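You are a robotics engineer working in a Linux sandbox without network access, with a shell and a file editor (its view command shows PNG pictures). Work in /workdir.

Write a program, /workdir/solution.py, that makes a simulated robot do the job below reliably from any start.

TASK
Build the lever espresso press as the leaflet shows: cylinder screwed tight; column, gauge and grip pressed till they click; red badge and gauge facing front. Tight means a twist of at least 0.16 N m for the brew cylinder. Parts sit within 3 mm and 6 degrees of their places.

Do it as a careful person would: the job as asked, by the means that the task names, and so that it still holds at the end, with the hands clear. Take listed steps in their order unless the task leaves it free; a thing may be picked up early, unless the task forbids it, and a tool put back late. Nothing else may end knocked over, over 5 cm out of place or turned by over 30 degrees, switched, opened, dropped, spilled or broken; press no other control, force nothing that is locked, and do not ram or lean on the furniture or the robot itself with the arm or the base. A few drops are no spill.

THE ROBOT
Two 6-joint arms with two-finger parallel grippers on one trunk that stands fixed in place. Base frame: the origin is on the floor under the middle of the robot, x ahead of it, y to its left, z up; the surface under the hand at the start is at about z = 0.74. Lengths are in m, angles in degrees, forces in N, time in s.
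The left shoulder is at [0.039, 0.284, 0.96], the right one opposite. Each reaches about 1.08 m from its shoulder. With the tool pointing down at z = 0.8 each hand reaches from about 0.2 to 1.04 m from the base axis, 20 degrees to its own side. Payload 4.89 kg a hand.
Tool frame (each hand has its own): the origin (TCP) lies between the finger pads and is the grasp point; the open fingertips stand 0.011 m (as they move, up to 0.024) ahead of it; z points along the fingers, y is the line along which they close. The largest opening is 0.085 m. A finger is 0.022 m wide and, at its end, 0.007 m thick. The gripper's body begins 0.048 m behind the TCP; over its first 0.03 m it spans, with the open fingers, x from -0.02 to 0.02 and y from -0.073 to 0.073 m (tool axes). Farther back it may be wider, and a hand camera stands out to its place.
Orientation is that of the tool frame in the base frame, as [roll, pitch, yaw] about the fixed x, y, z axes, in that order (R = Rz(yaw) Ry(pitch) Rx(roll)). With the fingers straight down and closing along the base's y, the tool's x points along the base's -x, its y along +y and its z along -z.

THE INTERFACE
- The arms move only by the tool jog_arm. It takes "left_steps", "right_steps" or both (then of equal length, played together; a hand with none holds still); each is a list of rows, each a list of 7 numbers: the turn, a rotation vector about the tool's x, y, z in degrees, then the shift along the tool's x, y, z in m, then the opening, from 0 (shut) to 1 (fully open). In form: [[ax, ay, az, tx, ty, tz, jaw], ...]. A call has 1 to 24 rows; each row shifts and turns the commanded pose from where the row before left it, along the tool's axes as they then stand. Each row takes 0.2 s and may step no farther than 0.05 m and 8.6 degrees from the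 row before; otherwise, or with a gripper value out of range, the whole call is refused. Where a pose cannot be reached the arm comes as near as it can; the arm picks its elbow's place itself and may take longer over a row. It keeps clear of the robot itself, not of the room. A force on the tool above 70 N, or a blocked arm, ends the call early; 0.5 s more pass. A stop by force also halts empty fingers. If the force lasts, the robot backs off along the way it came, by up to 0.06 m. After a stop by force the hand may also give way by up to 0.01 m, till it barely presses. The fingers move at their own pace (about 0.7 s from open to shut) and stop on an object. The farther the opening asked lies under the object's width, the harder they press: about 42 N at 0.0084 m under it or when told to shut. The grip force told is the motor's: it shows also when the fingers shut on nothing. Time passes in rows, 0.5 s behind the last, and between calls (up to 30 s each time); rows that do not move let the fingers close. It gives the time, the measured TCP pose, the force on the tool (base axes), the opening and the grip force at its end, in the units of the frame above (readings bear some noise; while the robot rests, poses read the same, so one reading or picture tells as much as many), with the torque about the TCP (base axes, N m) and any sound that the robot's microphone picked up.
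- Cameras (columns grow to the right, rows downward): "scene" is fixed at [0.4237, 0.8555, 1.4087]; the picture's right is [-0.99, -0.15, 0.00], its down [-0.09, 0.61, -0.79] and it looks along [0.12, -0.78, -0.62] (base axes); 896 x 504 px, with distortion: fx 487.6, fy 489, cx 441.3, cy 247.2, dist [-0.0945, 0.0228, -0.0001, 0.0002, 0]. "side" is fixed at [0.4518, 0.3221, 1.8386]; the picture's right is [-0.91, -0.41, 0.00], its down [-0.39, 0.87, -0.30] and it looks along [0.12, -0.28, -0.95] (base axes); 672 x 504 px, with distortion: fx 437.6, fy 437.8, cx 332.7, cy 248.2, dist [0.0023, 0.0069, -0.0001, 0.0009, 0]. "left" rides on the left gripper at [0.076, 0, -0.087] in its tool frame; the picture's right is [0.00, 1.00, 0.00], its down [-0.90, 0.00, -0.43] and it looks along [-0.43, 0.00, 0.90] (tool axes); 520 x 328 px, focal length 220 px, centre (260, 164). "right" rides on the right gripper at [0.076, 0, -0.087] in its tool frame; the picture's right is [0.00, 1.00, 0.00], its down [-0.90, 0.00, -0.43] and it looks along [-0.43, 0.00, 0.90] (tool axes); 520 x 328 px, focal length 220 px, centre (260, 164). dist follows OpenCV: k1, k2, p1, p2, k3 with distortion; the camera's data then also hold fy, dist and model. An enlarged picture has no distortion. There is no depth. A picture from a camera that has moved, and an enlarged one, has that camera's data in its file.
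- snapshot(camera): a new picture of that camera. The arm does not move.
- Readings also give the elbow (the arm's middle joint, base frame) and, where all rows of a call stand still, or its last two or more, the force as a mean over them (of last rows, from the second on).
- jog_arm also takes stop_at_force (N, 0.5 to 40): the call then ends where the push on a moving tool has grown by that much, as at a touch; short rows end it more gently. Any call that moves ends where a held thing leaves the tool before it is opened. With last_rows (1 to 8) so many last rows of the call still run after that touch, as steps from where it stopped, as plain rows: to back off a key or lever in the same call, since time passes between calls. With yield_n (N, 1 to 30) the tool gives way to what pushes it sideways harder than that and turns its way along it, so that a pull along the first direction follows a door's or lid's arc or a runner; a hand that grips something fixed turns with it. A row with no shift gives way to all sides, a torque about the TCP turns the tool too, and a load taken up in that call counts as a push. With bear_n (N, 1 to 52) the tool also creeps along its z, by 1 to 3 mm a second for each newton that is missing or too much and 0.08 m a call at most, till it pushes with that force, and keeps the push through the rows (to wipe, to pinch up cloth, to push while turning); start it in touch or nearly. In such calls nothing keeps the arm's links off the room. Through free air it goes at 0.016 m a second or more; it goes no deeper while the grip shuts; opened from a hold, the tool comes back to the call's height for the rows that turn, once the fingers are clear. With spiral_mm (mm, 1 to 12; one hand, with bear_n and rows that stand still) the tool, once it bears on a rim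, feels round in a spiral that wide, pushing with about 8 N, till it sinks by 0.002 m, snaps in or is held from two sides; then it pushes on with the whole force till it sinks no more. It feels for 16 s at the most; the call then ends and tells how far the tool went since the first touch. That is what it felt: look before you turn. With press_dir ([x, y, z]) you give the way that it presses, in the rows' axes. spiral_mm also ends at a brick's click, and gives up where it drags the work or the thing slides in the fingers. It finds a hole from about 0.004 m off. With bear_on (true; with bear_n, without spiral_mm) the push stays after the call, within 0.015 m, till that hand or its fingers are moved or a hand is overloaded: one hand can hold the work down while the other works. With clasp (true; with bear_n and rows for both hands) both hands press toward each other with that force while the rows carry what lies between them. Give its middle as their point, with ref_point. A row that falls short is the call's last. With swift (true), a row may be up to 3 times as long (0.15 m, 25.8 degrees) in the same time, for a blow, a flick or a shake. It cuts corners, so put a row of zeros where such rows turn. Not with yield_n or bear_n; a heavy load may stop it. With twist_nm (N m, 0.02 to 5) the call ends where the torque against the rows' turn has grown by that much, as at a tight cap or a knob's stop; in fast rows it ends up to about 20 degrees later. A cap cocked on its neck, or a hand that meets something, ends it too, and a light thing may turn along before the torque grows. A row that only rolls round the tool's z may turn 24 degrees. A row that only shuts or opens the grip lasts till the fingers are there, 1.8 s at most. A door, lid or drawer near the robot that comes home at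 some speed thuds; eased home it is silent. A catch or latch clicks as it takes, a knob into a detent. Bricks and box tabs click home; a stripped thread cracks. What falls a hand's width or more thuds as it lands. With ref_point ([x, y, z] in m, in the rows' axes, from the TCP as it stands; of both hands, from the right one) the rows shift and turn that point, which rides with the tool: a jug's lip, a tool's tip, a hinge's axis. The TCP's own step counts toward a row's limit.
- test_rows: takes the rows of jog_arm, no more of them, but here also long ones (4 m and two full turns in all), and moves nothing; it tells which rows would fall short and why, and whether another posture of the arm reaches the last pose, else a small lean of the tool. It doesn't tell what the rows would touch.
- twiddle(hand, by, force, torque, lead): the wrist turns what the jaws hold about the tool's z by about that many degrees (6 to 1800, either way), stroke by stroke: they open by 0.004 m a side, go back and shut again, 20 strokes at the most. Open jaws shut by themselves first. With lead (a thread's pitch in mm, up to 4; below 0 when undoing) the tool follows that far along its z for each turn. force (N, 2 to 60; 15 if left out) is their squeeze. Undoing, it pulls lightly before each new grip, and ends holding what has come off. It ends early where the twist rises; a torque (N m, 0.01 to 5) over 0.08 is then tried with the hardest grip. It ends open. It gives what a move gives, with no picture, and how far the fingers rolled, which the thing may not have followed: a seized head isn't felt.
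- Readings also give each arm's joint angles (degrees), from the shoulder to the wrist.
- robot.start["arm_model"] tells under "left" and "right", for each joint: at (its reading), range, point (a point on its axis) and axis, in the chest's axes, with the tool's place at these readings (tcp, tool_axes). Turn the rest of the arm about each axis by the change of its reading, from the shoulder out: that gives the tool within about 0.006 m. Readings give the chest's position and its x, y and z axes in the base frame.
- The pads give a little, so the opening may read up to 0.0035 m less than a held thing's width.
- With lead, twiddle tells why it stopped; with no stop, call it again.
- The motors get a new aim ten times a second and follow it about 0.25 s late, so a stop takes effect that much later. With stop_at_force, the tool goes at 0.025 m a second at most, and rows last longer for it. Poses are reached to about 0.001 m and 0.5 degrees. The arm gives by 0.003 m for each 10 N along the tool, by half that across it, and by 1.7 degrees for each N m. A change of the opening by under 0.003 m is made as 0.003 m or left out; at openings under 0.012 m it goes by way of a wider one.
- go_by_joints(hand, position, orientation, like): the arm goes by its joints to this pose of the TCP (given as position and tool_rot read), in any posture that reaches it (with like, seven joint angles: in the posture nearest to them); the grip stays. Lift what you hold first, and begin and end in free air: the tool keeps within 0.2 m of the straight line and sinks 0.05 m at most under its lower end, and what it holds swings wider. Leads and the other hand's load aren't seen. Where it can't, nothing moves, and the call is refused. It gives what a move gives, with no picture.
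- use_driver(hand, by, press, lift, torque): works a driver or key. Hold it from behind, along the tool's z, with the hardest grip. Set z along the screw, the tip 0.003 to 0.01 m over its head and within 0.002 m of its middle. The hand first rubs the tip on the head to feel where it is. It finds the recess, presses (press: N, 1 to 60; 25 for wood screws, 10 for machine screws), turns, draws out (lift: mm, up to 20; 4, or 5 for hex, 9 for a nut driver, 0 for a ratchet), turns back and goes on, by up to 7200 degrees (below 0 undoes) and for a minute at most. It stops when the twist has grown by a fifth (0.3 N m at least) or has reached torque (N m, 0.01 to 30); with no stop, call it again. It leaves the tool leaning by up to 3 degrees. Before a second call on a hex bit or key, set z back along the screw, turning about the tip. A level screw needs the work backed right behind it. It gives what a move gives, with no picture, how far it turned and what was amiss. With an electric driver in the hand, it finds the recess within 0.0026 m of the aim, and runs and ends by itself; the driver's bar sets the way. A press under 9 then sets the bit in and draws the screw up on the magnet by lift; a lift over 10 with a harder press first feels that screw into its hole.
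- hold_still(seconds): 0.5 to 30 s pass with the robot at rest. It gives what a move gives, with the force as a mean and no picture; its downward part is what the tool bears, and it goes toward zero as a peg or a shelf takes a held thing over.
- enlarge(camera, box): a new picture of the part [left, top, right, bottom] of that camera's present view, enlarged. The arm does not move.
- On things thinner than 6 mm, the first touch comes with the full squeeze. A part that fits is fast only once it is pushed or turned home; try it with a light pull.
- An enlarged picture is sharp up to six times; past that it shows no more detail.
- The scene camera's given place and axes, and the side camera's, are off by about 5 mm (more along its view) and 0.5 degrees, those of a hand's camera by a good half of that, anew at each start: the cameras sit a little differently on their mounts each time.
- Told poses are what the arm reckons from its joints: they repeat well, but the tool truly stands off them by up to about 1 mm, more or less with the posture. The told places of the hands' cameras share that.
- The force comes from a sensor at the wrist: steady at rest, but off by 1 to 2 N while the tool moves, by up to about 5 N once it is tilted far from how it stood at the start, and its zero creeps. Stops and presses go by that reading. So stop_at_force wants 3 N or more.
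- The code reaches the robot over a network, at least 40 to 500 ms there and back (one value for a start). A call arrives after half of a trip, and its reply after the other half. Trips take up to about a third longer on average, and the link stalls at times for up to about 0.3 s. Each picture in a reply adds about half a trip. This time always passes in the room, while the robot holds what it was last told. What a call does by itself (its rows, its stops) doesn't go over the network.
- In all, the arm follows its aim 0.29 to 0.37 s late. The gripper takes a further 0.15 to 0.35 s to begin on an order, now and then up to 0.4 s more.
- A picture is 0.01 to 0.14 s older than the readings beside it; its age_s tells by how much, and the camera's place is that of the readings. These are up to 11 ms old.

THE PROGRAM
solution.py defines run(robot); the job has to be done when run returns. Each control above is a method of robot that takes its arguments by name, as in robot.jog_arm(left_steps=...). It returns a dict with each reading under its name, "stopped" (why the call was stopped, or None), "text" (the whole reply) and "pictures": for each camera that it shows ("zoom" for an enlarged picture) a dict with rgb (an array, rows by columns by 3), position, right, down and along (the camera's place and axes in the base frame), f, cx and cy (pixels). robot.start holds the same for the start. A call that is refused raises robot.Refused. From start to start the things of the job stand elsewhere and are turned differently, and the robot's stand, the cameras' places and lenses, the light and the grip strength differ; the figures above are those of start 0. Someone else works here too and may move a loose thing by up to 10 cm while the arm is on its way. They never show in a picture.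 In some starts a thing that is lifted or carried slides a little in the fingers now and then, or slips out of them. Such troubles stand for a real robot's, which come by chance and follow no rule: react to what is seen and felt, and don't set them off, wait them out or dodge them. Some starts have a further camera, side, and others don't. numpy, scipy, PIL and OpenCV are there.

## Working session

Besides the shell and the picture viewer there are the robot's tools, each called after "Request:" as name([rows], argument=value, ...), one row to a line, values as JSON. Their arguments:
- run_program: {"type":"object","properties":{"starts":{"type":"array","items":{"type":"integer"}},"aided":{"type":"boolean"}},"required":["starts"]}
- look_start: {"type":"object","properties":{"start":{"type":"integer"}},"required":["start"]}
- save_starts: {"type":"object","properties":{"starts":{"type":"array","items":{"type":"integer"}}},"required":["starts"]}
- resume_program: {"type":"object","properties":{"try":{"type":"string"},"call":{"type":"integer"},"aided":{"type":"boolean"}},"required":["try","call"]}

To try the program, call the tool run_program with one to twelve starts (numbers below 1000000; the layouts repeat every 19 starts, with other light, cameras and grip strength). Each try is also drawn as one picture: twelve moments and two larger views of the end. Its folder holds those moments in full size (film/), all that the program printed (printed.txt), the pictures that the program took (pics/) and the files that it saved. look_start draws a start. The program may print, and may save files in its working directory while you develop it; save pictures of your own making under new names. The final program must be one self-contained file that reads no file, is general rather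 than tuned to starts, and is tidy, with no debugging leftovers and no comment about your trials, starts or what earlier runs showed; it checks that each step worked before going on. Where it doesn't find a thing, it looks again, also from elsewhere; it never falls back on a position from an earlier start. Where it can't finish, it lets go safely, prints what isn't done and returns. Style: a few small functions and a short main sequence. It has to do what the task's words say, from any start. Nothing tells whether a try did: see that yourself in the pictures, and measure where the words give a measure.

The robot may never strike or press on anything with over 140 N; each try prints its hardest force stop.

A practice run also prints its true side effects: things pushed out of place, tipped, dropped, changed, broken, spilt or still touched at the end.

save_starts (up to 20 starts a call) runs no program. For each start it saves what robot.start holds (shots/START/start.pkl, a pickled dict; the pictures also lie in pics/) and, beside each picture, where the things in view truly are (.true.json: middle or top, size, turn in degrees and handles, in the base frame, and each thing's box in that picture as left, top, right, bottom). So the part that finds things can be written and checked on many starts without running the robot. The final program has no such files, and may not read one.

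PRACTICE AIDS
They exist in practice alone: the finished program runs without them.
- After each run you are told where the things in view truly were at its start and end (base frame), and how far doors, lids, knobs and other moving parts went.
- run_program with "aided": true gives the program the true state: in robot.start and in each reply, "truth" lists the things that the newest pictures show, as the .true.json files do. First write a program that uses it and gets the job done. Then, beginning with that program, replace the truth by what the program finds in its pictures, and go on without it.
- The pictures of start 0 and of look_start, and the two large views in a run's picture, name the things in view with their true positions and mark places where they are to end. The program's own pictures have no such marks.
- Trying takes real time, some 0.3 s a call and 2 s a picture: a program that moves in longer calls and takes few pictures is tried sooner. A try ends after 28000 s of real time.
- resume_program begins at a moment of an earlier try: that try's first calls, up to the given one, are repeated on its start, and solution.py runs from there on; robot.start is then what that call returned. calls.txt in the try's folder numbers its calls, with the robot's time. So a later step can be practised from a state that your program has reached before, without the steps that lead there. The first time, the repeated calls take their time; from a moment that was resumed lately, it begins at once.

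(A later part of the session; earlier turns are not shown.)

```bash
cd /workdir && cat src/c_arm.py src/d_vision.py
```

```text
# ---------------------------------------------------------------- the arms

DOWN = np.diag([-1.0, 1.0, -1.0, 1.0])
CAMERA = frame((0.076, 0, -0.087), (-0.9033, 0, -0.429), (-0.429, 0, 0.9033))
JOINT_RANGE = np.array([(-90, 105), (12, 156), (-60, 265), (22, 158), (-171, 171)])
LINK_RADII = (0.065, 0.065, 0.055, 0.055, 0.05)
TRUNK = Shape(box('black', 110, 520, 0, 830, (50, 0, 0)), spacing=0.1)


def solve_arm(side, tool):
    """Wrist angles (heading, pitch, roll, spin), the corners of the arm, and whether the pose is in reach."""
    base, z = np.array([0.06, 0.42 * side, 0.96]), tool[:3, 2]
    wrist = tool[:3, 3] - 0.242 * z
    d = wrist - base
    heading = np.arctan2(d[1], d[0]) + side * np.arcsin(min(0.134 / np.hypot(d[0], d[1]), 1))
    ahead = np.array([np.cos(heading), np.sin(heading), 0])
    left = np.array([-ahead[1], ahead[0], 0])
    link = unit(np.cross(z, left))
    r, h = (d - 0.1 * link) @ ahead, (d - 0.1 * link) @ Z
    bend = np.arccos(np.clip((r * r + h * h - 0.425 ** 2 - 0.392 ** 2) / (2 * 0.425 * 0.392), -1, 1))
    lift = np.arctan2(r, h) - np.arctan2(0.392 * np.sin(bend), 0.425 + 0.392 * np.cos(bend))
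    pitch, roll = np.arctan2(-link[2], link @ ahead), np.arcsin(np.clip(z @ left, -1, 1))
    spin = np.arctan2(np.cross(link, tool[:3, 0]) @ z, -link @ tool[:3, 0])
    q = np.degrees([lift, bend, lift + bend - pitch, np.pi / 2 - roll, spin])
    elbow = base + 0.425 * (np.sin(lift) * ahead + np.cos(lift) * Z)
    inward, knee = -side * left, wrist - 0.1 * link
    corners = [base + 0.138 * inward, elbow + 0.138 * inward, elbow + 0.007 * inward, knee - 0.127 * inward, knee, wrist]
    ok = r > 0.1 and ((q > JOINT_RANGE[:, 0]) & (q < JOINT_RANGE[:, 1])).all()
    return np.array([heading, pitch, roll, spin]), np.array(corners), ok


def line(side, A, B, step=0.04, degrees=7.0):
    """Poses from A to B: straight for the tool's origin, even for the wrist's joints."""
    a, b = solve_arm(side, A)[0], solve_arm(side, B)[0]
    heading, pitch, roll, spin = np.degrees(np.abs(b - a))
    n = int(max(1, np.ceil(gap(A, B)[0] / step), np.ceil((heading + spin + np.hypot(pitch, roll)) / degrees)))
    wrists = [a + (b - a) * t for t in np.arange(1, n + 1) / n]
    return [pose((A + (B - A) * k / n)[:3, 3], Rotation.from_euler('ZYX', w[:3]).as_matrix())
            @ turn(Z, np.degrees(w[3])) @ DOWN for k, w in enumerate(wrists, 1)]


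def arm_blocks(side, tool, jaw):
    corners, hand = solve_arm(side, tool)[1], gripper(round(jaw))
    frames = [frame((a + b) / 2, (1, 2, 9), b - a) for a, b in zip(corners, corners[1:])]
    sizes = [(r, r, norm(b - a) / 2 + r, r) for a, b, r in zip(corners, corners[1:], LINK_RADII)]
    return np.concatenate([frames, tool @ hand.frames]), np.concatenate([sizes, hand.sizes])


def blocks_of(where):
    """The blocks of the things at these poses; the table brings the room's walls and the robot's trunk."""
    things = [((SHAPES | BULK)[name], T) for name, T in where.items()] + [(TRUNK, np.eye(4))]
    return np.concatenate([T @ s.frames for s, T in things]), np.concatenate([s.sizes for s, _ in things])


def join(*blocks):
    return tuple(map(np.concatenate, zip(*blocks)))


def least_distance(points, blocks):
    rough = distances(points[::12], *blocks).min(1)
    near = rough < rough.min() + 0.025
    return distances(points, blocks[0][near], blocks[1][near]).min()


def clearance(side, tool, jaw, blocks, load=()):
    """Room (m) between the blocks and an arm with its load (points in the tool's frame); -1 out of reach."""
    _, corners, ok = solve_arm(side, tool)
    if not ok:
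        return -1.0
    links = np.vstack([np.linspace(a, b, 6) for a, b in zip(corners[1:], corners[2:])])
    room = (distances(links, *blocks) - np.repeat(LINK_RADII[1:], 6)).min() - 0.015
    points = np.vstack([gripper(round(jaw)).hull, *load])
    return room if room < 0 else min(room, least_distance(apply(tool, points), blocks))


class Scene(dict):
    """The poses of all things by name; the parts that are built in; whether the next one has clicked or come tight."""

    def __init__(self):
        super().__init__()
        self.built, self.fast = [], False


class Hand:
    """One arm with its gripper and camera. Both hands share one scene, `where`."""

    def __init__(self, robot, name, where):
        self.robot, self.name, self.where, self.side = robot, name, where, 1 if name == 'left' else -1
        self.home = pose((0.38, 0.42 if name == 'left' else -0.35, 1.08)) @ DOWN
        self.other, self.jaw = None, 85
        self.mount, self.table_colour = np.eye(4), None  # how its camera truly sits, and how that shows the table
        self.held, self.grasp, self.girth = None, None, None  # a part, its pose in the tool's frame, its width (mm)
        self.read(robot.start)

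    def read(self, reply):
        rot = Rotation.from_euler('xyz', reply[self.name + '_tool_rot'], degrees=True).as_matrix()
        self.tool, self.width = pose(reply[self.name + '_position'], rot), reply[self.name + '_grip_width'] / MM
        self.force, self.moment = np.array(reply[self.name + '_force']), np.array(reply[self.name + '_moment'])
        self.where.fast |= any(sound in reply.get('text', '').partition('heard:')[2] for sound in ('snap', 'click'))
        if name := self.held:
            self.where[name] = self.tool @ self.grasp
            if self.width < self.girth - 4:
                LOG(f'LOST at {self.where[name][:3, 3]} width {self.width:.1f}', text=reply)  #D
                self.held, self.where[name] = None, landing(self.where, name)
                raise Trouble(f'the {name} slipped out of the fingers')

    def rows(self, path, still=0):
        steps = [inv(a) @ b for a, b in zip([self.tool, *path], path)] + [np.eye(4)] * still
        return [[*Rotation.from_matrix(s[:3, :3]).as_rotvec(degrees=True).tolist(), *s[:3, 3].tolist(), self.jaw / 85]
                for s in steps]

    def jog(self, path, still=0, **how):
        """Runs through these poses, then stands for `still` rows. Returns the last reply."""
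        rows = self.rows(path, still)
        for k in range(0, len(rows), 24):
            reply = self.robot.jog_arm(**{self.name + '_steps': rows[k:k + 24]}, **how)
            self.read(reply)
            if reply['stopped']:
                break
        return reply

    def slide(self, goal, step=0.04, **how):
        return self.jog(line(self.side, self.tool, goal, step), **how)

    def set_jaw(self, width):
        self.jaw = float(np.clip(width, 0, 85))
        self.jog([], still=1)

    def obstacles(self, but=None):
        things = {name: T for name, T in self.where.items() if name not in (self.held, but)}
        return join(blocks_of(things), arm_blocks(self.other.side, self.other.tool, self.other.width))

    def route(self, goal):
        """Corners of a free way to the goal: straight or as low as may be over things, else after steps aside."""
        blocks, load = self.obstacles(), [apply(self.grasp, SHAPES[self.held].hull)] if self.held else []
        ends = [(T, max(clearance(self.side, T, self.width, blocks, load), -0.02)) for T in (self.tool, goal)]

        def free(way, margin):
            return all(clearance(self.side, T, self.width, blocks, load)
                       > min(margin, *(room - 0.002 + 0.3 * gap(T, end)[0] for end, room in ends))
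                       for leg in zip(way, way[1:]) for T in line(self.side, *leg, 0.025, 9))
        random, ways = np.random.default_rng(0), ([[self.tool]], [[goal]])
        for trial in range(80):
            margin, (*out, A), (*back, B) = 0.02 if trial < 12 else 0.007, ways[0][-1], ways[1][-1]
            for height in min(A[2, 3], B[2, 3]) + np.array([0, 0.04, 0.08, 0.13, 0.2, 0.27, 0.34]):
                way = [A, *(pose(Z * max(height - T[2, 3], 0)) @ T for T in (A, B)), B]
                if free(way, margin):
                    return out + way + back[::-1]
            known = ways[trial % 2]
            for _ in range(10):
                way = known[random.integers(len(known))]
                upright = pose(way[-1][:3, 3] + random.normal((0, 0, 0.08), 0.08)) @ turn(Z, random.normal(0, 60)) @ DOWN
                steps = [way[-1] @ shift(z=-60)] if trial < 2 else line(self.side, way[-1], upright)
                if free([way[-1], step := steps[random.integers(len(steps))]], margin):
                    known.append([*way, step])
                    break
        return None

    def go(self, goal, still=0):
        way = self.route(goal)
        if not way:
            raise Trouble(f'no free way for the {self.name} hand')
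        corners = [A for A, B in zip(way, way[1:]) if not np.allclose(A, B) and not np.allclose(A, self.tool)]
        for corner in corners + [goal]:
            if (reply := self.slide(corner, still=still * (corner is goal)))['stopped']:
                LOG(f'STOPPED {self.tool[:3, 3]} {self.force} width {self.width:.1f}', text=reply)  #D
                raise Trouble(f'the {self.name} hand was stopped on its way')

    def park(self):
        if gap(self.tool, self.home)[0] > 0.01:
            self.go(self.home)

    def settle(self, goal, within=0.3 * MM):
        """Takes out what a move to the goal has left over."""
        for _ in range(4):
            if gap(self.tool, goal)[0] > within or gap(self.tool, goal)[1] > 0.3:
                self.slide(goal, still=2)


# ---------------------------------------------------------------- fitting shapes to pictures

class View:
    """A hand camera's picture, with the grippers as they stood."""

    def __init__(self, picture, hand):
        self.hand, self.rgb, self.f = hand, picture['rgb'], picture['f']
        self.centre = np.array([picture['cx'], picture['cy']]) - 0.5
        self.told = frame(picture['position'], picture['down'], picture['along'])
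        self.image = cv2.GaussianBlur(np.sqrt(self.rgb.astype(np.float32) + 4), (0, 0), 0.8)
        self.grain = 0.4 + 2.5 * np.median(norm(self.image[:, 2:] - self.image[:, :-2], axis=2))
        self.grippers = [(gripper(round(min(h.width, 85))), h.tool) for h in (hand, hand.other)]

    @cached_property
    def tints(self):
        """Per pixel: log(red / green), log(blue / green) and log brightness, against the table's."""
        log = np.log(cv2.blur(self.rgb, (3, 3)) + 4.0) - self.hand.table_colour
        return np.dstack([log[..., 0] - log[..., 1], log[..., 2] - log[..., 1], log.mean(2)]).astype(np.float32)

    def unblocked(self, where):
        """1 for the pixels that lie well off these things, the grippers and the picture's border, else 0."""
        mask = np.ones(self.rgb.shape[:2], np.uint8)
        for corners in self.pixels(self.triangles(where, ())).clip(-5000, 5000).astype(np.int32):
            cv2.fillConvexPoly(mask, corners, 0)
        return cv2.erode(mask, np.ones((13, 13)), borderValue=0)

    @property
    def camera(self):
        return self.told @ self.hand.mount

    def pixels(self, points):
        return points[..., :2] / np.maximum(points[..., 2:], 1e-3) * self.f + self.centre

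    def inside(self, uv, margin=3):
        return ((uv > margin) & (uv < np.array(self.rgb.shape[1::-1]) - 1 - margin)).all(-1)

    def triangles(self, where, but=BULK):
        """All that may hide something, in the camera's frame."""
        things = [((SHAPES | BULK)[name], T) for name, T in where.items() if name not in but] + self.grippers
        tris = np.concatenate([apply(inv(self.camera) @ T, shape.tris) for shape, T in things])
        return tris[tris[..., 2].min(1) > 0.02]


SLIDES = np.array([s for s in product(np.linspace(-1, 1, 15), repeat=2) if norm(s) < 1.01])
UPS = (X, X + Y, X - Y, Y, -Y)  # ways in which the bottom of a picture may point
LOOSE, FLAT = (10, 10, 10, 10, 10, 10), (0.03, 0.03, 10, 10, 10, 0.1)


def edge_profiles(view, uv, along, span):
    """Offsets s (px) across the edges at uv and, for each edge and offset, how steeply the picture changes there."""
    s = np.arange(-np.ceil(span) - 2, np.ceil(span) + 2.1, 0.5)
    across = uv[:, None] + s[:, None] * (along[:, ::-1] * (1, -1))[:, None]
    profile = sum(cv2.remap(view.image, (across + t * along[:, None]).astype(np.float32), None, cv2.INTER_LINEAR,
                            borderMode=cv2.BORDER_REPLICATE) for t in (-3, -1, 1, 3)) / 4
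    return s[:-4] + 1, norm(profile[:, 4:] - profile[:, :-4], axis=2) / view.grain


def match_edges(view, points, tangents, weights, reach):
    """Pairs edge points (camera frame) with edges in the picture: their planes of sight, strength and weight."""
    uv = view.pixels(points)
    along = view.pixels(points + tangents * MM) - uv
    weights = weights * view.inside(uv) * (norm(along, axis=1) > 0.3 * MM * view.f / points[:, 2])
    span = max(reach * view.f / max(np.median(points[:, 2]), 0.05), 2.5)
    normal, rows = unit(along[:, ::-1] * (1, -1)), np.arange(len(uv))
    s, slope = edge_profiles(view, uv, unit(along), span)
    s, low, mid, high = s[1:-1], slope[:, :-2], slope[:, 1:-1], slope[:, 2:]
    peaks = np.where((mid >= low) & (mid > high), mid ** 2 / (mid ** 2 + 1), 0).astype(np.float32)
    # The slide of the whole outline that meets the most edges tells each point where to look.
    blurred = cv2.GaussianBlur(cv2.dilate(peaks, np.ones((1, int(span / 4) * 2 + 1))), (0, 1), 1 + span / 5)
    offsets = SLIDES * span @ normal.T
    support = blurred[rows, np.rint((offsets - s[0]) * 2).astype(int).clip(0, len(s) - 1)] @ weights
    expected = offsets[(support * (1 - 0.15 * (SLIDES ** 2).sum(1))).argmax()]
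    best = rows, (peaks * np.exp(-6 * ((s - expected[:, None]) / span) ** 2)).argmax(1)
    offset = s[best[1]] + 0.25 * ((low - high) / np.minimum(low - 2 * mid + high, -1e-6))[best].clip(-2, 2)
    found = (uv + offset[:, None] * normal - view.centre) / view.f
    strength = peaks[best] / (1 + (3 * (offset - expected) / span) ** 2) ** 2
    return unit(np.column_stack([normal, -(normal * found).sum(1)])), peaks[best], weights, strength


def visible_edges(view, where, names):
    """Points, tangents and weights (base frame) of the edges of these things that the view should show."""
    tris, rows = view.triangles(where), []
    for name in names:
        shape, T = SHAPES[name], where[name]
        k = shape.edges(inv(view.camera) @ T, tris)
        rows.append(np.column_stack([apply(T, shape.points[k]), shape.tangents[k] @ T[:3, :3].T, shape.weights[k]]))
    return np.vstack(rows)


def fit(views, where, groups, reaches, doubt=LOOSE, slack=(0.05, 0.2), calibrate=False):
    """Moves each group of things, as one body, till its edges lie on those in the views.

    reaches (mm): how far edges are sought, round by round. doubt (degrees about, mm along the base's axes) and
    slack (degrees, mm): how far a group and a camera may be off. Returns the share and the amount of edge found.
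    """
    hands = list({view.hand: None for view in views})
    mounts = [hand.mount for hand in hands]
    centres = [apply(where[group[0]], SHAPES[group[0]].middle) for group in groups]
    spread = np.vstack([np.broadcast_to(doubt, (len(groups), 6)), *[np.repeat(slack, 3)] * len(hands)])
    spread = (spread * np.repeat([np.pi / 180, MM], 3)).ravel()
    total = np.zeros(len(spread))
    for reach in np.array(reaches) * MM:
        seen = [[visible_edges(view, where, group) for group in groups] for view in views]
        moves = [np.eye(4) for _ in groups]
        for _ in range(3):
            H, b, score = np.diag(spread ** -2.0), total / spread ** 2, np.zeros((len(groups), 2))
            for (v, view), g in product(enumerate(views), range(len(groups))):
                edges, C = seen[v][g], view.camera
                if len(edges):
                    points = apply(moves[g], edges[:, :3])
                    local = apply(inv(C), points)
                    planes, strength, weight, trust = match_edges(view, local, edges[:, 3:6] @ (inv(C) @ moves[g])[:3, :3].T, edges[:, 6], reach)
                    miss, normals = (planes * local).sum(1), planes @ C[:3, :3].T
                    J = np.hstack([np.cross(points - centres[g], normals), normals, np.cross(planes, local), -planes])
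                    k = np.r_[6 * g + np.arange(6), 6 * (len(groups) + hands.index(view.hand)) + np.arange(6)]
                    blur = np.maximum(0.4 * MM, np.abs(local[:, 2]) / view.f)
                    w = weight * trust / (2 * blur) ** 2
                    H[np.ix_(k, k)] += J.T @ (J * w[:, None])
                    b[k] += J.T @ (w * miss)
                    score[g] += (weight * strength) @ (np.abs(miss) < blur), weight.sum()
            step = -np.linalg.solve(H, b)
            total += step
            moves = [twist(x, centre) @ move for x, centre, move in zip(step.reshape(-1, 6), centres, moves)]
            for hand, x in zip(hands, step.reshape(-1, 6)[len(groups):]):
                hand.mount = hand.mount @ twist(x)
        for group, move in zip(groups, moves):
            where.update({name: move @ where[name] for name in group})
    if not calibrate:
        for hand, mount in zip(hands, mounts):
            hand.mount = mount
    return score[:, 0] / (score[:, 1] + 10), score[:, 0] / len(views)


def shoot(hand, centre, radius):
    """An enlarged picture of the ball round centre."""
    x, y, z = apply(inv(hand.tool @ CAMERA), centre)
    half = np.clip(radius * 220 / max(z, 0.01), 27.4, 163) * np.array([520 / 328, 1])
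    middle = np.clip(np.array([x, y]) * 220 / max(z, 0.01) + (260, 164), half, (520, 328) - half)
    reply = hand.robot.enlarge(camera=hand.name, box=[*(middle - half).tolist(), *(middle + half).tolist()])
    return View(reply['pictures']['zoom'], hand)


def aim(eye, centre, up=X):
    """The tool's pose that puts its camera at eye, looking at centre."""
    return frame(eye, up, centre - eye) @ inv(CAMERA)


def stand(hand, centre, radius, distance, slants, ups=UPS, used=(), reserved=(), name=None):
    """Brings a camera to see the ball round centre, and in it as much as may be of the named part.

    It looks from a side unlike those used, and keeps clear of the reserved blocks.
    """
    blocks, others = join(hand.obstacles(), *reserved), hand.obstacles(but=name)
    skin = apply(hand.where[name], SHAPES[name].skin[:24]) if name else None
    options = []
    for ray in (turn(Z, a)[:3, :3] @ turn(Y, s)[:3, 2] for a, s in product(range(0, 360, 30), slants)):
        if distances(centre + np.linspace(radius + 0.02, 0.8 * distance, 12)[:, None] * ray, *blocks).min() < 0.005:
            continue
        base = 0.004 * (sum(max(38 - angle(ray, other), 0) ** 2 for other in used) + max(20 - angle(ray, Z), 0) ** 2)
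        if name == 'gauge':
            base += 2 * (abs(ray @ hand.where[name][:3, 1]) < 0.5)
        if name:
            sights = np.linspace(skin, centre + ray * distance, 30)[1:-6]
            base += 3 * (distances(sights.reshape(-1, 3), *others).min(0) < -MM).reshape(len(sights), -1).any(0).mean()
        for scale, up in product((1, 0.8, 1.25), ups):
            T = aim(centre + ray * distance * scale, centre, up)
            way, degrees = gap(hand.tool, T)
            options.append((base + way + 0.004 * (degrees + angle(T[:3, 2], -Z)) + 2 * abs(scale - 1), T))

    def hindrance(T):
        return 0 if clearance(hand.side, T, 85, blocks) > 0.02 and hand.route(T) else np.inf
    best = cheapest(options, hindrance)[1]
    if best is not None:
        hand.go(best, still=2)
        if hand.jaw < 85 and hand.jaw < 1000 * radius:
            hand.set_jaw(85)
    return best is not None


def look(hand, centre, radius, count, distance, slants=(25, 38, 12), ups=UPS, name=None):
    """Views of the ball round centre from `count` different sides, as far as the hand gets there."""
    views = []
    while len(views) < count and stand(hand, centre, radius, distance, slants, ups,
                                       [view.told[:3, 3] - centre for view in views], name=name):
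        views.append(shoot(hand, centre, radius))
    return views
```

```bash
cd /workdir && cat src/e_search.py src/g_look.py
```

```text
# ---------------------------------------------------------------- searching the table

def likeness(tints, colour):
    """From 0 to 1: how well these tints suit a colour, and how much better than the background."""
    def near(name):
        mean, spread = np.split(np.float32(COLOURS[name]), 2)
        return np.exp(-0.5 * (((tints - mean) / spread) ** 2).sum(-1))
    return near(colour) / (near(colour) + 0.03 + 0.5 * sum(map(near, {'wood', 'board', 'floor'} - {colour})))


class Layers:
    """The views laid over each other in level planes: an edge or colour stays sharp at its true height."""

    def __init__(self, views, low=(0.15, -0.76), high=(1.15, 0.66), cell=3 * MM):
        self.low, self.cell, self.size = np.array(low), cell, np.rint(np.subtract(high, low) / cell).astype(int)
        self.levels, self.tints, self.edges, self.maps = TABLE + np.arange(0, 0.081, 2.6 * cell), [], [], {}
        self.open, where = np.ones(self.size, bool), views[0].hand.where
        tall = {name: T for name, T in where.items() if name in ('leaflet', *where.built[1:])}
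        images = [cv2.GaussianBlur(np.dstack([view.image, view.tints]), (0, 0), view.f * cell) for view in views]
        masks = [view.unblocked(tall) for view in views]
        for z in self.levels:
            total = sum(self.lay(*picture, z) for picture in zip(views, images, masks))
            mean = (total[..., :5] / np.maximum(total[..., 5:], 1)).astype(np.float32)
            self.tints.append(mean[..., :3])
            self.edges.append(cv2.GaussianBlur(mean[..., 3:], (0, 0), 0.7))
            self.open &= total[..., 5] + (z > TABLE) > 0
        on_foot = where.built and 'foot' in where and self.outline(apply(where['foot'], SHAPES['foot'].hull)).any()
        self.floors = (BOARD - 0.003, TABLE + 0.018)[:1 + bool(on_foot)]

    def lay(self, view, image, mask, z):
        """Per cell: tint, edge direction (as a doubled angle) and 1, all where the view covers it."""
        cells = np.dstack([*(np.indices(self.size) * self.cell + self.low[:, None, None]), np.full(self.size, z)])
        uv = view.pixels(apply(inv(view.camera), cells)).astype(np.float32)
        flat = np.dstack([cv2.remap(part.copy(), uv, None, cv2.INTER_LINEAR) for part in np.split(image, 2, 2)])
        dx, dy = np.gradient(flat[..., :3], axis=(0, 1))
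        xx, yy, xy = (dx * dx).sum(2), (dy * dy).sum(2), (dx * dy).sum(2)
        scale = xx + yy + 0.45 ** 2
        values = np.dstack([flat[..., 3:], (yy - xx) / scale, -2 * xy / scale, np.ones_like(xx)])
        return values * cv2.remap(mask, uv, None, cv2.INTER_NEAREST)[..., None]

    def map(self, level, kind):
        """How well each cell of a level suits a colour, or an edge in one of twelve directions."""
        if (level, kind) not in self.maps:
            if kind in COLOURS:
                values = likeness(self.tints[level], kind)
            else:
                values = self.edges[level] @ np.float32([np.cos(kind * np.pi / 6), np.sin(kind * np.pi / 6)])
            self.maps[level, kind] = values * self.open
        return self.maps[level, kind]

    def scores(self, points, kinds, weights):
        """For each cell: how well these samples suit when they are shifted there."""
        total, (n, m) = np.zeros(self.size, np.float32), self.size
        levels = np.abs(points[:, 2:] - self.levels).argmin(1)
        for (i, j), level, kind, weight in zip(np.rint(points[:, :2] / self.cell).astype(int), levels, kinds, weights):
            if abs(i) < n and abs(j) < m:
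                part = total[max(-i, 0):n - max(i, 0), max(-j, 0):m - max(j, 0)]
                cv2.scaleAdd(self.map(level, kind)[max(i, 0):n + min(i, 0), max(j, 0):m + min(j, 0)], weight, part, part)
        return total

    def guesses(self, name, T, yaws):
        """The best place, and its score, of a thing that rests like T, for each of these turns."""
        shape, eye = SHAPES[name], pose(Z * (TABLE + 0.5)) @ DOWN @ T
        tris = apply(eye, shape.tris)
        edges = spread_out(shape.edges(eye, tris), 56 + int(150 * shape.radius), shape.weights)
        skin = np.flatnonzero(in_sight(apply(eye, shape.skin), tris) & (shape.normals @ T[2, :3] > 0.3))[:20]
        weights = [1 / len(edges)] * len(edges) + [0.5 / len(skin)] * len(skin)
        for yaw in yaws:
            P = turn(Z, yaw) @ T
            kinds = edge_kinds(shape.tangents[edges] @ P[:3, :3].T)
            points = apply(P, np.vstack([shape.points[edges], shape.skin[skin]]))
            scores = self.scores(points, [*kinds, *shape.colours[skin]], weights)
            yield scores.max(), pose(self.peak(scores)) @ P

    def peak(self, scores):
        return np.append(self.low + np.array(np.unravel_index(scores.argmax(), scores.shape)) * self.cell, 0)

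    def outline(self, points):
        """The cells that these points span, and those next to them."""
        cells = ((points[:, :2] - self.low) / self.cell)[:, ::-1].astype(np.int32)
        mask = cv2.fillConvexPoly(np.zeros(self.size, np.uint8), cv2.convexHull(cells), 1)
        return cv2.dilate(mask, np.ones((3, 3))) > 0

    def restrict(self, cells):
        self.open, self.maps = self.open & cells, {}

    def erase(self, name, T):
        """Takes a known thing out of the search, or for the table all that lies beyond it."""
        if name == 'table':
            self.restrict(self.outline(apply(T, np.array([*product((-0.6, 0.6), (-0.42, 0.4), [0])]))))
        elif name not in ('foot', *BOARDS):
            self.restrict(~self.outline(apply(T, (SHAPES | BULK)[name].hull)))


def edge_kinds(along):
    """The nearest of twelve directions."""
    return np.rint(np.arctan2(along[..., 1], along[..., 0]) * 12 / np.pi).astype(int) % 12


def spread_out(indices, count, weights):
    total = np.cumsum(weights[indices])
    return indices[np.searchsorted(total, (np.arange(count) + 0.5) / count * total[-1])]


def resting(name, up, height=TABLE):
    """The pose of a thing that has its middle over the origin and this axis up, and touches that height."""
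    T = inv(frame((0, 0, 0), X + Y if abs(up[2]) > 0.5 else Z, up)) @ pose(-SHAPES[name].middle)
    return pose(Z * (height - apply(T, SHAPES[name].points)[:, 2].min())) @ T


def candidates(layers, name):
    """A few likely poses of a loose part for each way that it may rest, no two alike."""
    shape, kept = SHAPES[name], []
    for up in RESTS[name]:
        upright = name in ROUND and not up[:2].any()
        span = 180 if name in TWOFOLD and not up[:2].any() else 360
        yaws = [0] if upright else np.arange(0, span, min(12, 0.3 / shape.radius))
        found = [guess for height in ([TABLE] if name == 'foot' else layers.floors)
                 for guess in layers.guesses(name, resting(name, up, height), yaws)]
        for lean in (0.25, 0.5) if upright else ():
            found += layers.guesses(name, resting(name, up + lean * X), range(0, 360, 45))
        wanted = len(kept) + (2 if kept else 4)
        for _, T in sorted(found, key=lambda guess: -guess[0]):
            if len(kept) < wanted and all(max(np.divide(offset(name, T, P), (0.005, 18))) > 1 for P in kept):
                kept.append(T)
    return kept


def look_alikes(name, T):
    """The poses in which a part has nearly the same outline."""
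    point, axis, step = {'gauge': (Z * 38 * MM, Y, 20), 'column': (0 * Z, Z, 90)}.get(name, (SHAPES[name].middle, X, 180))
    return [T @ twist(np.r_[np.radians(a) * axis, 0, 0, 0], point) for a in range(0, 360, step)]


def symmetries(name, count=24):
    n = count if name in ROUND else 2 if name in TWOFOLD else 1
    return [turn(Z, 360 * k / n) for k in range(n)]


def offset(name, A, B):
    """Distance and angle between two poses of a part, not counting turns that leave it the same."""
    distance = norm(apply(A, SHAPES[name].middle) - apply(B, SHAPES[name].middle))
    return distance, angle(A[:3, 2], B[:3, 2]) if name in ROUND else min(gap(A @ S, B)[1] for S in symmetries(name))


def colour_match(views, where, name):
    """How well the colours of a thing show in the views; each colour counts alike."""
    shape, scores = SHAPES[name], {}
    for view in views:
        points = apply(inv(view.camera) @ where[name], shape.skin)
        uv = view.pixels(points)
        seen = view.inside(uv) & in_sight(points, view.triangles(where))
        for colour in set(shape.colours[seen]):
            u, v = np.rint(uv[seen & (shape.colours == colour)]).astype(int).T
            scores.setdefault(colour, []).extend(likeness(view.tints[v, u], colour))
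    return np.mean([np.mean(s) for s in scores.values() if len(s) > 5] or [0])


def back_to_front(views, where, name):
    """Whether the dial's fine marks, or the badge's red, show on the part's back or are missing from its front."""
    votes = 0
    for view, side in product(views, (1, -1) if name in FACES else ()):
        T = inv(view.camera) @ where[name]
        points = apply(T, FACES[name] * (1, side, 1) * MM)
        uv, scale = view.pixels(points), view.f * MM / norm(points[0])
        u, v = np.rint(uv[view.inside(uv) & in_sight(points, view.triangles(where))]).astype(int).T
        u, v = np.array([u, v])[:, view.unblocked({})[v, u] > 0]
        if len(u) > 300 and side * T[:3, 1] @ unit(points[0]) > 0.3 and scale > {'gauge': 2.2, 'column': 1}[name]:
            grey = view.image.mean(2)
            marks = cv2.morphologyEx(grey, cv2.MORPH_BLACKHAT, np.ones((int(2.5 * scale) | 1,) * 2)) / grey
            shown = (marks[v, u] > 0.04).mean() > 0.045 if name == 'gauge' else np.median(view.tints[v, u, 0]) > 0.55
            votes += side if shown else -side
    return votes < 0


def best_fit(views, where, name, starts, reaches=(10, 5, 2.5, 1.2)):
    """Fits a thing from each of these poses and keeps the best. Returns how well its edges and colours suit."""
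    results = []
    for T in starts:
        if name == 'foot':
            T = frame((*T[:2, 3], TABLE), T[:3, 1], Z)
        middle = apply(T, SHAPES[name].middle)
        showing = [view for view in views if view.inside(view.pixels(apply(inv(view.camera), middle)), 15)]
        showing = sorted(showing, key=lambda view: norm(view.camera[:3, 3] - middle) / view.f)[:4]
        nearby = {other: P for other, P in where.items() if gap(P, T)[0] < 0.25} | {name: T}
        if showing:
            (share,), (amount,) = fit(showing, nearby, [[name]], reaches, FLAT if name == 'foot' else LOOSE)
            colours = colour_match(showing, nearby, name)
            usual = (0.09 if RESTS[name][0][2] else 0.04) * nearby[name][2, :3] @ RESTS[name][0]
            results.append((share + 0.4 * colours + 0.5 * np.log(amount + 1) + usual, nearby[name], share, colours))
    _, where[name], share, colours = max(results, key=lambda result: result[0], default=(0, starts[0], 0, 0))
    global DEBUG; DEBUG = results  #D
    return share, colours


def identify(views, where, name, starts):
    """The best fit from these poses, tried again in the ways that look alike."""
    best_fit(views, where, name, starts)
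    return best_fit(views, where, name, look_alikes(name, where[name]))


def polish(views, where, name):
    """Fits a part again from poses close by, which frees a fit that has caught on the wrong edges."""
    if back_to_front(views, where, name):
        where[name] = where[name] @ turn(Z, 180)
    T, nudges = where[name], np.diag([0.14] * 3 + [2 * MM] * 3)
    starts = [twist(v, middle_of(where, name)) @ T for v in (np.zeros(6), *nudges, *-nudges)]
    return best_fit(views, where, name, starts, (4, 2, 1.2))


def find_outline(layers, corners, wood, yaws):
    """The pose of an outline (mm) on the table's level that has bare wood inside (wood = 1) or outside (-1)."""
    guesses = []
    for P in (turn(Z, yaw) @ pose(Z * TABLE) for yaw in yaws):
        points, kinds, weights = [], [], []
        ends = apply(P, np.pad(corners, ((0, 0), (0, 1))) * MM)
        for a, b in zip(ends, ends[1:]):
            inward = np.cross(Z, unit(b - a)) * 0.012
            for point in np.linspace(a, b, int(norm(b - a) / 0.015)):
                points += [point, point + inward, point - inward]
                kinds += [edge_kinds(b - a), 'wood', 'wood']
                weights += [1, wood, -wood]
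        scores = layers.scores(np.array(points), kinds, weights)
        guesses.append((scores.max(), pose(layers.peak(scores)) @ P))
    return max(guesses, key=lambda guess: guess[0])[1]


def find_furniture(views, where):
    """Finds the table, the two boards, the leaflet and the foot."""
    layers, boards = Layers(views), []
    where['table'] = find_outline(layers, [(-600, 0), (-600, -400), (600, -400), (600, 0)], 1, [-90])
    layers.erase('table', where['table'])
    whole = layers.open.copy()
    for name in BOARDS:
        boards.append(max(layers.guesses(name, pose(Z * TABLE), range(-111, -68, 3)), key=lambda guess: guess[0])[1])
        layers.restrict(~layers.outline(apply(boards[-1], SHAPES[name].hull)))
    where['leaflet'] = find_outline(layers, [(-210, 45), (-210, 0), (210, 0), (210, 45)], -1, range(-126, -53, 3))
    layers.open = whole
    layers.erase('leaflet', where['leaflet'])
    best_fit(views, where, 'foot', candidates(layers, 'foot'))
    where.update(zip(BOARDS, sorted(boards, key=lambda T: -T[1, 3])))


def find_parts(views, where, names):
    """Finds these loose parts, each in the room that the ones before it leave. Returns those that showed poorly."""
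    before = {name: [where.pop(name)] for name in names if name in where}
    layers, doubtful = Layers(views), []
    for name in set(where) - set(where.built):
        layers.erase(name, where[name])
    for name in names:
        whole, best = layers.open, before.get(name, [])
        for _ in range(4):
            starts = candidates(layers, name)
            share, best = identify(views, where, name, best + starts)[0], [where[name]]
            if share > 0.6:
                break
            for T in starts:
                layers.erase(name, T)
        else:
            doubtful.append(name)
        layers.open = whole
        layers.restrict(~layers.outline(apply(where[name], SHAPES[name].hull)) | (share < 0.45))
    return doubtful


def find_near(views, where, name):
    """Finds a part in close views of the place where it is thought to be."""
    middle, reach = middle_of(where, name)[:2], SHAPES[name].radius + 0.035
    layers = Layers(views, middle - reach, middle + reach, 1.7 * MM)
    identify(views, where, name, [where[name], *candidates(layers, name)])
    return polish(views, where, name)


def strange_edges(view, where, cells):
    """Per cell: the doubled angle of a sharp edge that none of these things accounts for, 1 if there is one, 1 if seen."""
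    flat = [name for name in ('foot', *BOARDS) if name in where]
    seen = view.unblocked({name: T for name, T in where.items() if name not in (*flat, 'table')})
    known = [visible_edges(view, where, flat)[:, :3], apply(where['table'], np.linspace((-0.6, -0.4, 0), (0.6, -0.4, 0), 400))]
    if 'foot' in where:
        known.append(apply(where['foot'], LETTERING))
    plain = seen.copy()
    for point in apply(inv(view.camera), np.vstack(known)):
        if point[2] > 0.1:
            cv2.circle(plain, view.pixels(point).astype(int), int(4 + 3 * MM * view.f / point[2]), 0, -1)
    uv = view.pixels(apply(inv(view.camera), cells)).astype(np.float32)
    dx, dy = np.gradient(cv2.remap(view.image, uv, None, cv2.INTER_LINEAR), axis=(0, 1))
    xx, yy, xy = (dx * dx).sum(2), (dy * dy).sum(2), (dx * dy).sum(2)
    sharp = (xx + yy > (0.75 * view.grain) ** 2) * cv2.remap(plain, uv, None, cv2.INTER_NEAREST) / (xx + yy + 1e-6)
    return np.dstack([sharp * (xx - yy), sharp * 2 * xy, sharp * (xx + yy), cv2.remap(seen, uv, None, cv2.INTER_NEAREST)])


def strange_spots(views, where, name):
    """The places with edges, in more than one direction, that no other thing accounts for; the likeliest first."""
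    cell, radius = 1.7 * MM, SHAPES[name].radius
    cells = apply(where['table'], np.stack(np.mgrid[-0.59:0.59:cell, -0.395:0.25:cell, 0.015:1], -1)[:, :, 0])
    total = sum(strange_edges(view, {other: T for other, T in where.items() if other != name}, cells) for view in views)
    mean = cv2.GaussianBlur(total[..., :3] / (total[..., 3:] + 0.5), (0, 0), (0.004 + radius / 3) / cell)
    density = mean[..., 2] - 0.85 * norm(mean[..., :2], axis=2)
    least, spots = max(0.35 * density.max(), 0.035), []
    while density.max() > least and len(spots) < 3:
        spot = cells[np.unravel_index(density.argmax(), density.shape)]
        density[norm(cells - spot, axis=2) < radius + 0.02] = 0
        for _ in range(4):
            spot = np.average(cells, (0, 1), mean[..., 2] * (norm(cells - spot, axis=2) < radius + 0.01))
        if all(norm(spot - other) > radius for other in spots):
            spots.append(spot)
    return spots


# ---------------------------------------------------------------- looking round

def survey(hands):
    """Pictures of the whole table from above."""
    views = []
    for hand in hands[::-1]:
        hand.park()
    for hand in (hand for hand in hands if not hand.held):
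        lanes = (0.42, 0.15) if hand.side > 0 else (-0.35, -0.1)
        hand.jaw = 85
        stops = [(x, y, ahead) for y, order in zip(lanes, (1, -1))
                 for x, ahead in ((0.3, 0.1), (0.5, 0.1), (0.7, 0.1), (0.7, 0.3))[::order]]
        for x, y, ahead in stops:
            eye = np.array([x, y, 1.18])
            hand.slide(aim(eye, eye + (ahead, 0, -0.44)), still=2)
            views.append(View(hand.robot.enlarge(camera=hand.name, box=[87, 20, 433, 238])['pictures']['zoom'], hand))
        hand.park()
        pixels = np.vstack([view.rgb.reshape(-1, 3)[::50] for view in views if view.hand is hand])
        hand.table_colour = np.median(np.log(pixels + 4.0), 0)
    return views


def calibrate(hands, views):
    """Learns how the cameras truly sit on the hands, by looking at the foot with the wrists turned in three ways."""
    where, close = hands[0].where, []
    for hand in hands:
        for up, distance, count in ((Y, 0.22, 1), (X, 0.36, 2), (-Y, 0.22, 1)):
            close += look(hand, middle_of(where, 'foot'), 0.11, count, distance, ups=(up,))
        hand.park()
    fit(views + close, where, [[name] for name in ('foot', *BOARDS)], (16, 10, 6, 3, 2, 1), FLAT, (0.6, 4), True)


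def explore(hands):
    """Finds everything on the table, with a closer look at what did not show well."""
    where, views = hands[0].where, survey(hands)
    find_furniture(views, where)
    calibrate(hands, views)
    doubtful = find_parts(views, where, list(RESTS)[1:])
    LOG(f'doubtful {doubtful}')  #D
    for name in doubtful:
        locate(hands, name)


def views_of(hands, centre, radius, count, distance, slants=(25, 38, 12), name=None):
    """Views of a place by the nearer of the empty hands, and by the other where that one does not get there."""
    views = []
    for hand in sorted(hands, key=lambda hand: abs(centre[1] - 0.3 * hand.side)):
        if len(views) < count and not hand.held:
            if not hand.other.held:
                hand.other.park()
            views += look(hand, centre, radius, count - len(views), distance, slants, name=name)
    return views


def inspect(hands, name):
    """Looks for a part close to where it is thought to be, till two looks agree. Tells whether it showed."""
    where = hands[0].where
    first, count = where[name], 3 if name in ('pin', 'grip') else 2
    for _ in range(3):
        before = where[name]
        views = views_of(hands, middle_of(where, name), SHAPES[name].radius + 0.015, count, 0.3, (25, 38, 12, 55), name)
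        share, colours = find_near(views, where, name) if views else (0, 0)
        LOG(f'inspect {share:.2f} {colours:.2f}', views, [name], before)  #D
        if share < 0.5 or colours < 0.15:
            break
        if max(np.divide(offset(name, before, where[name]), (0.012, 25))) < 1:
            return True
    where[name] = first
    return False


def locate(hands, name):
    """Finds a part where it was seen last, else round there, else anywhere on the table."""
    where = hands[0].where
    last, centre = where[name], middle_of(where, name) * (1, 1, 0) + Z * BOARD
    if inspect(hands, name):
        return
    for radius in (0.2, None, 0.28, None):
        views = views_of(hands, centre, radius, 3, 0.38) if radius else survey(hands)
        LOG('wide', views, [name])  #D
        for spot in strange_spots(views, where, name) if views else ():
            LOG(f'spot {spot}')  #D
            where[name] = pose(spot * (1, 1, 0)) @ resting(name, RESTS[name][0], TABLE)
            if inspect(hands, name):
                return
        if views and not radius:
            unheld = set(loose_parts(where)) - {hand.held for hand in hands}
            find_parts(views, where, [other for other in RESTS if other in unheld | {name}])
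            if inspect(hands, name):
                return
    where[name] = last
    raise Trouble(f'the {name} was not found')


def locate_press(hands):
    """Finds the foot anew; what has been built on it has moved with it."""
    where = hands[0].where
    before = where['foot']
    locate(hands, 'foot')
    where.update({name: where['foot'] @ inv(before) @ where[name] for name in where.built[1:]})


def regard(hand):
    """Measures anew how the held part sits in the fingers."""
    where, name = hand.where, hand.held
    before, centre, radius = where[name], middle_of(where, name), SHAPES[name].radius + 0.02
    views = look(hand.other, centre, radius, 2, 0.3, (70, 58, 45), name=name) + [shoot(hand, centre, radius)]
    starts = [hand.tool @ shift(z=z) @ turn(Y, a) @ hand.grasp for z in (0, 10) for a in range(-45, 46, 15)]
    best_fit(views, where, name, starts)
    share = polish(views, where, name)[0]
    LOG(f'regard {share:.2f}', views, [name], before)  #D
    if share < 0.45:
        where[name] = before
    hand.grasp = inv(hand.tool) @ where[name]


def fit_both(views, where, name, reaches):
    """Fits a part and the press, which can only slide on the table. Tells whether both showed as they should."""
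    before, press = dict(where), [other for other in where.built if other != name]
    groups, doubts = [[name], press], [(3, 3, 3, 3, 3, 3), (0.01, 0.01, 0.3, 0.5, 0.5, 0.02)]
    if name == 'grip':  # the lever has play in its fork
        groups, doubts = [*groups, [press.pop(press.index('lever'))]], [*doubts, (0.1, 0.5, 1.5, 0.5, 1, 0.5)]
    shares = fit(views, where, groups, reaches, doubts, (0.15, 0.5))[0]
    LOG(f'{"check" if reaches[0] == 5 else "line up"} {shares}', views, [name, *where.built], before[name])  #D
    if min(shares[:2]) < 0.4 or back_to_front(views, where, name):
        where.update(before)
        return False
    return True
```

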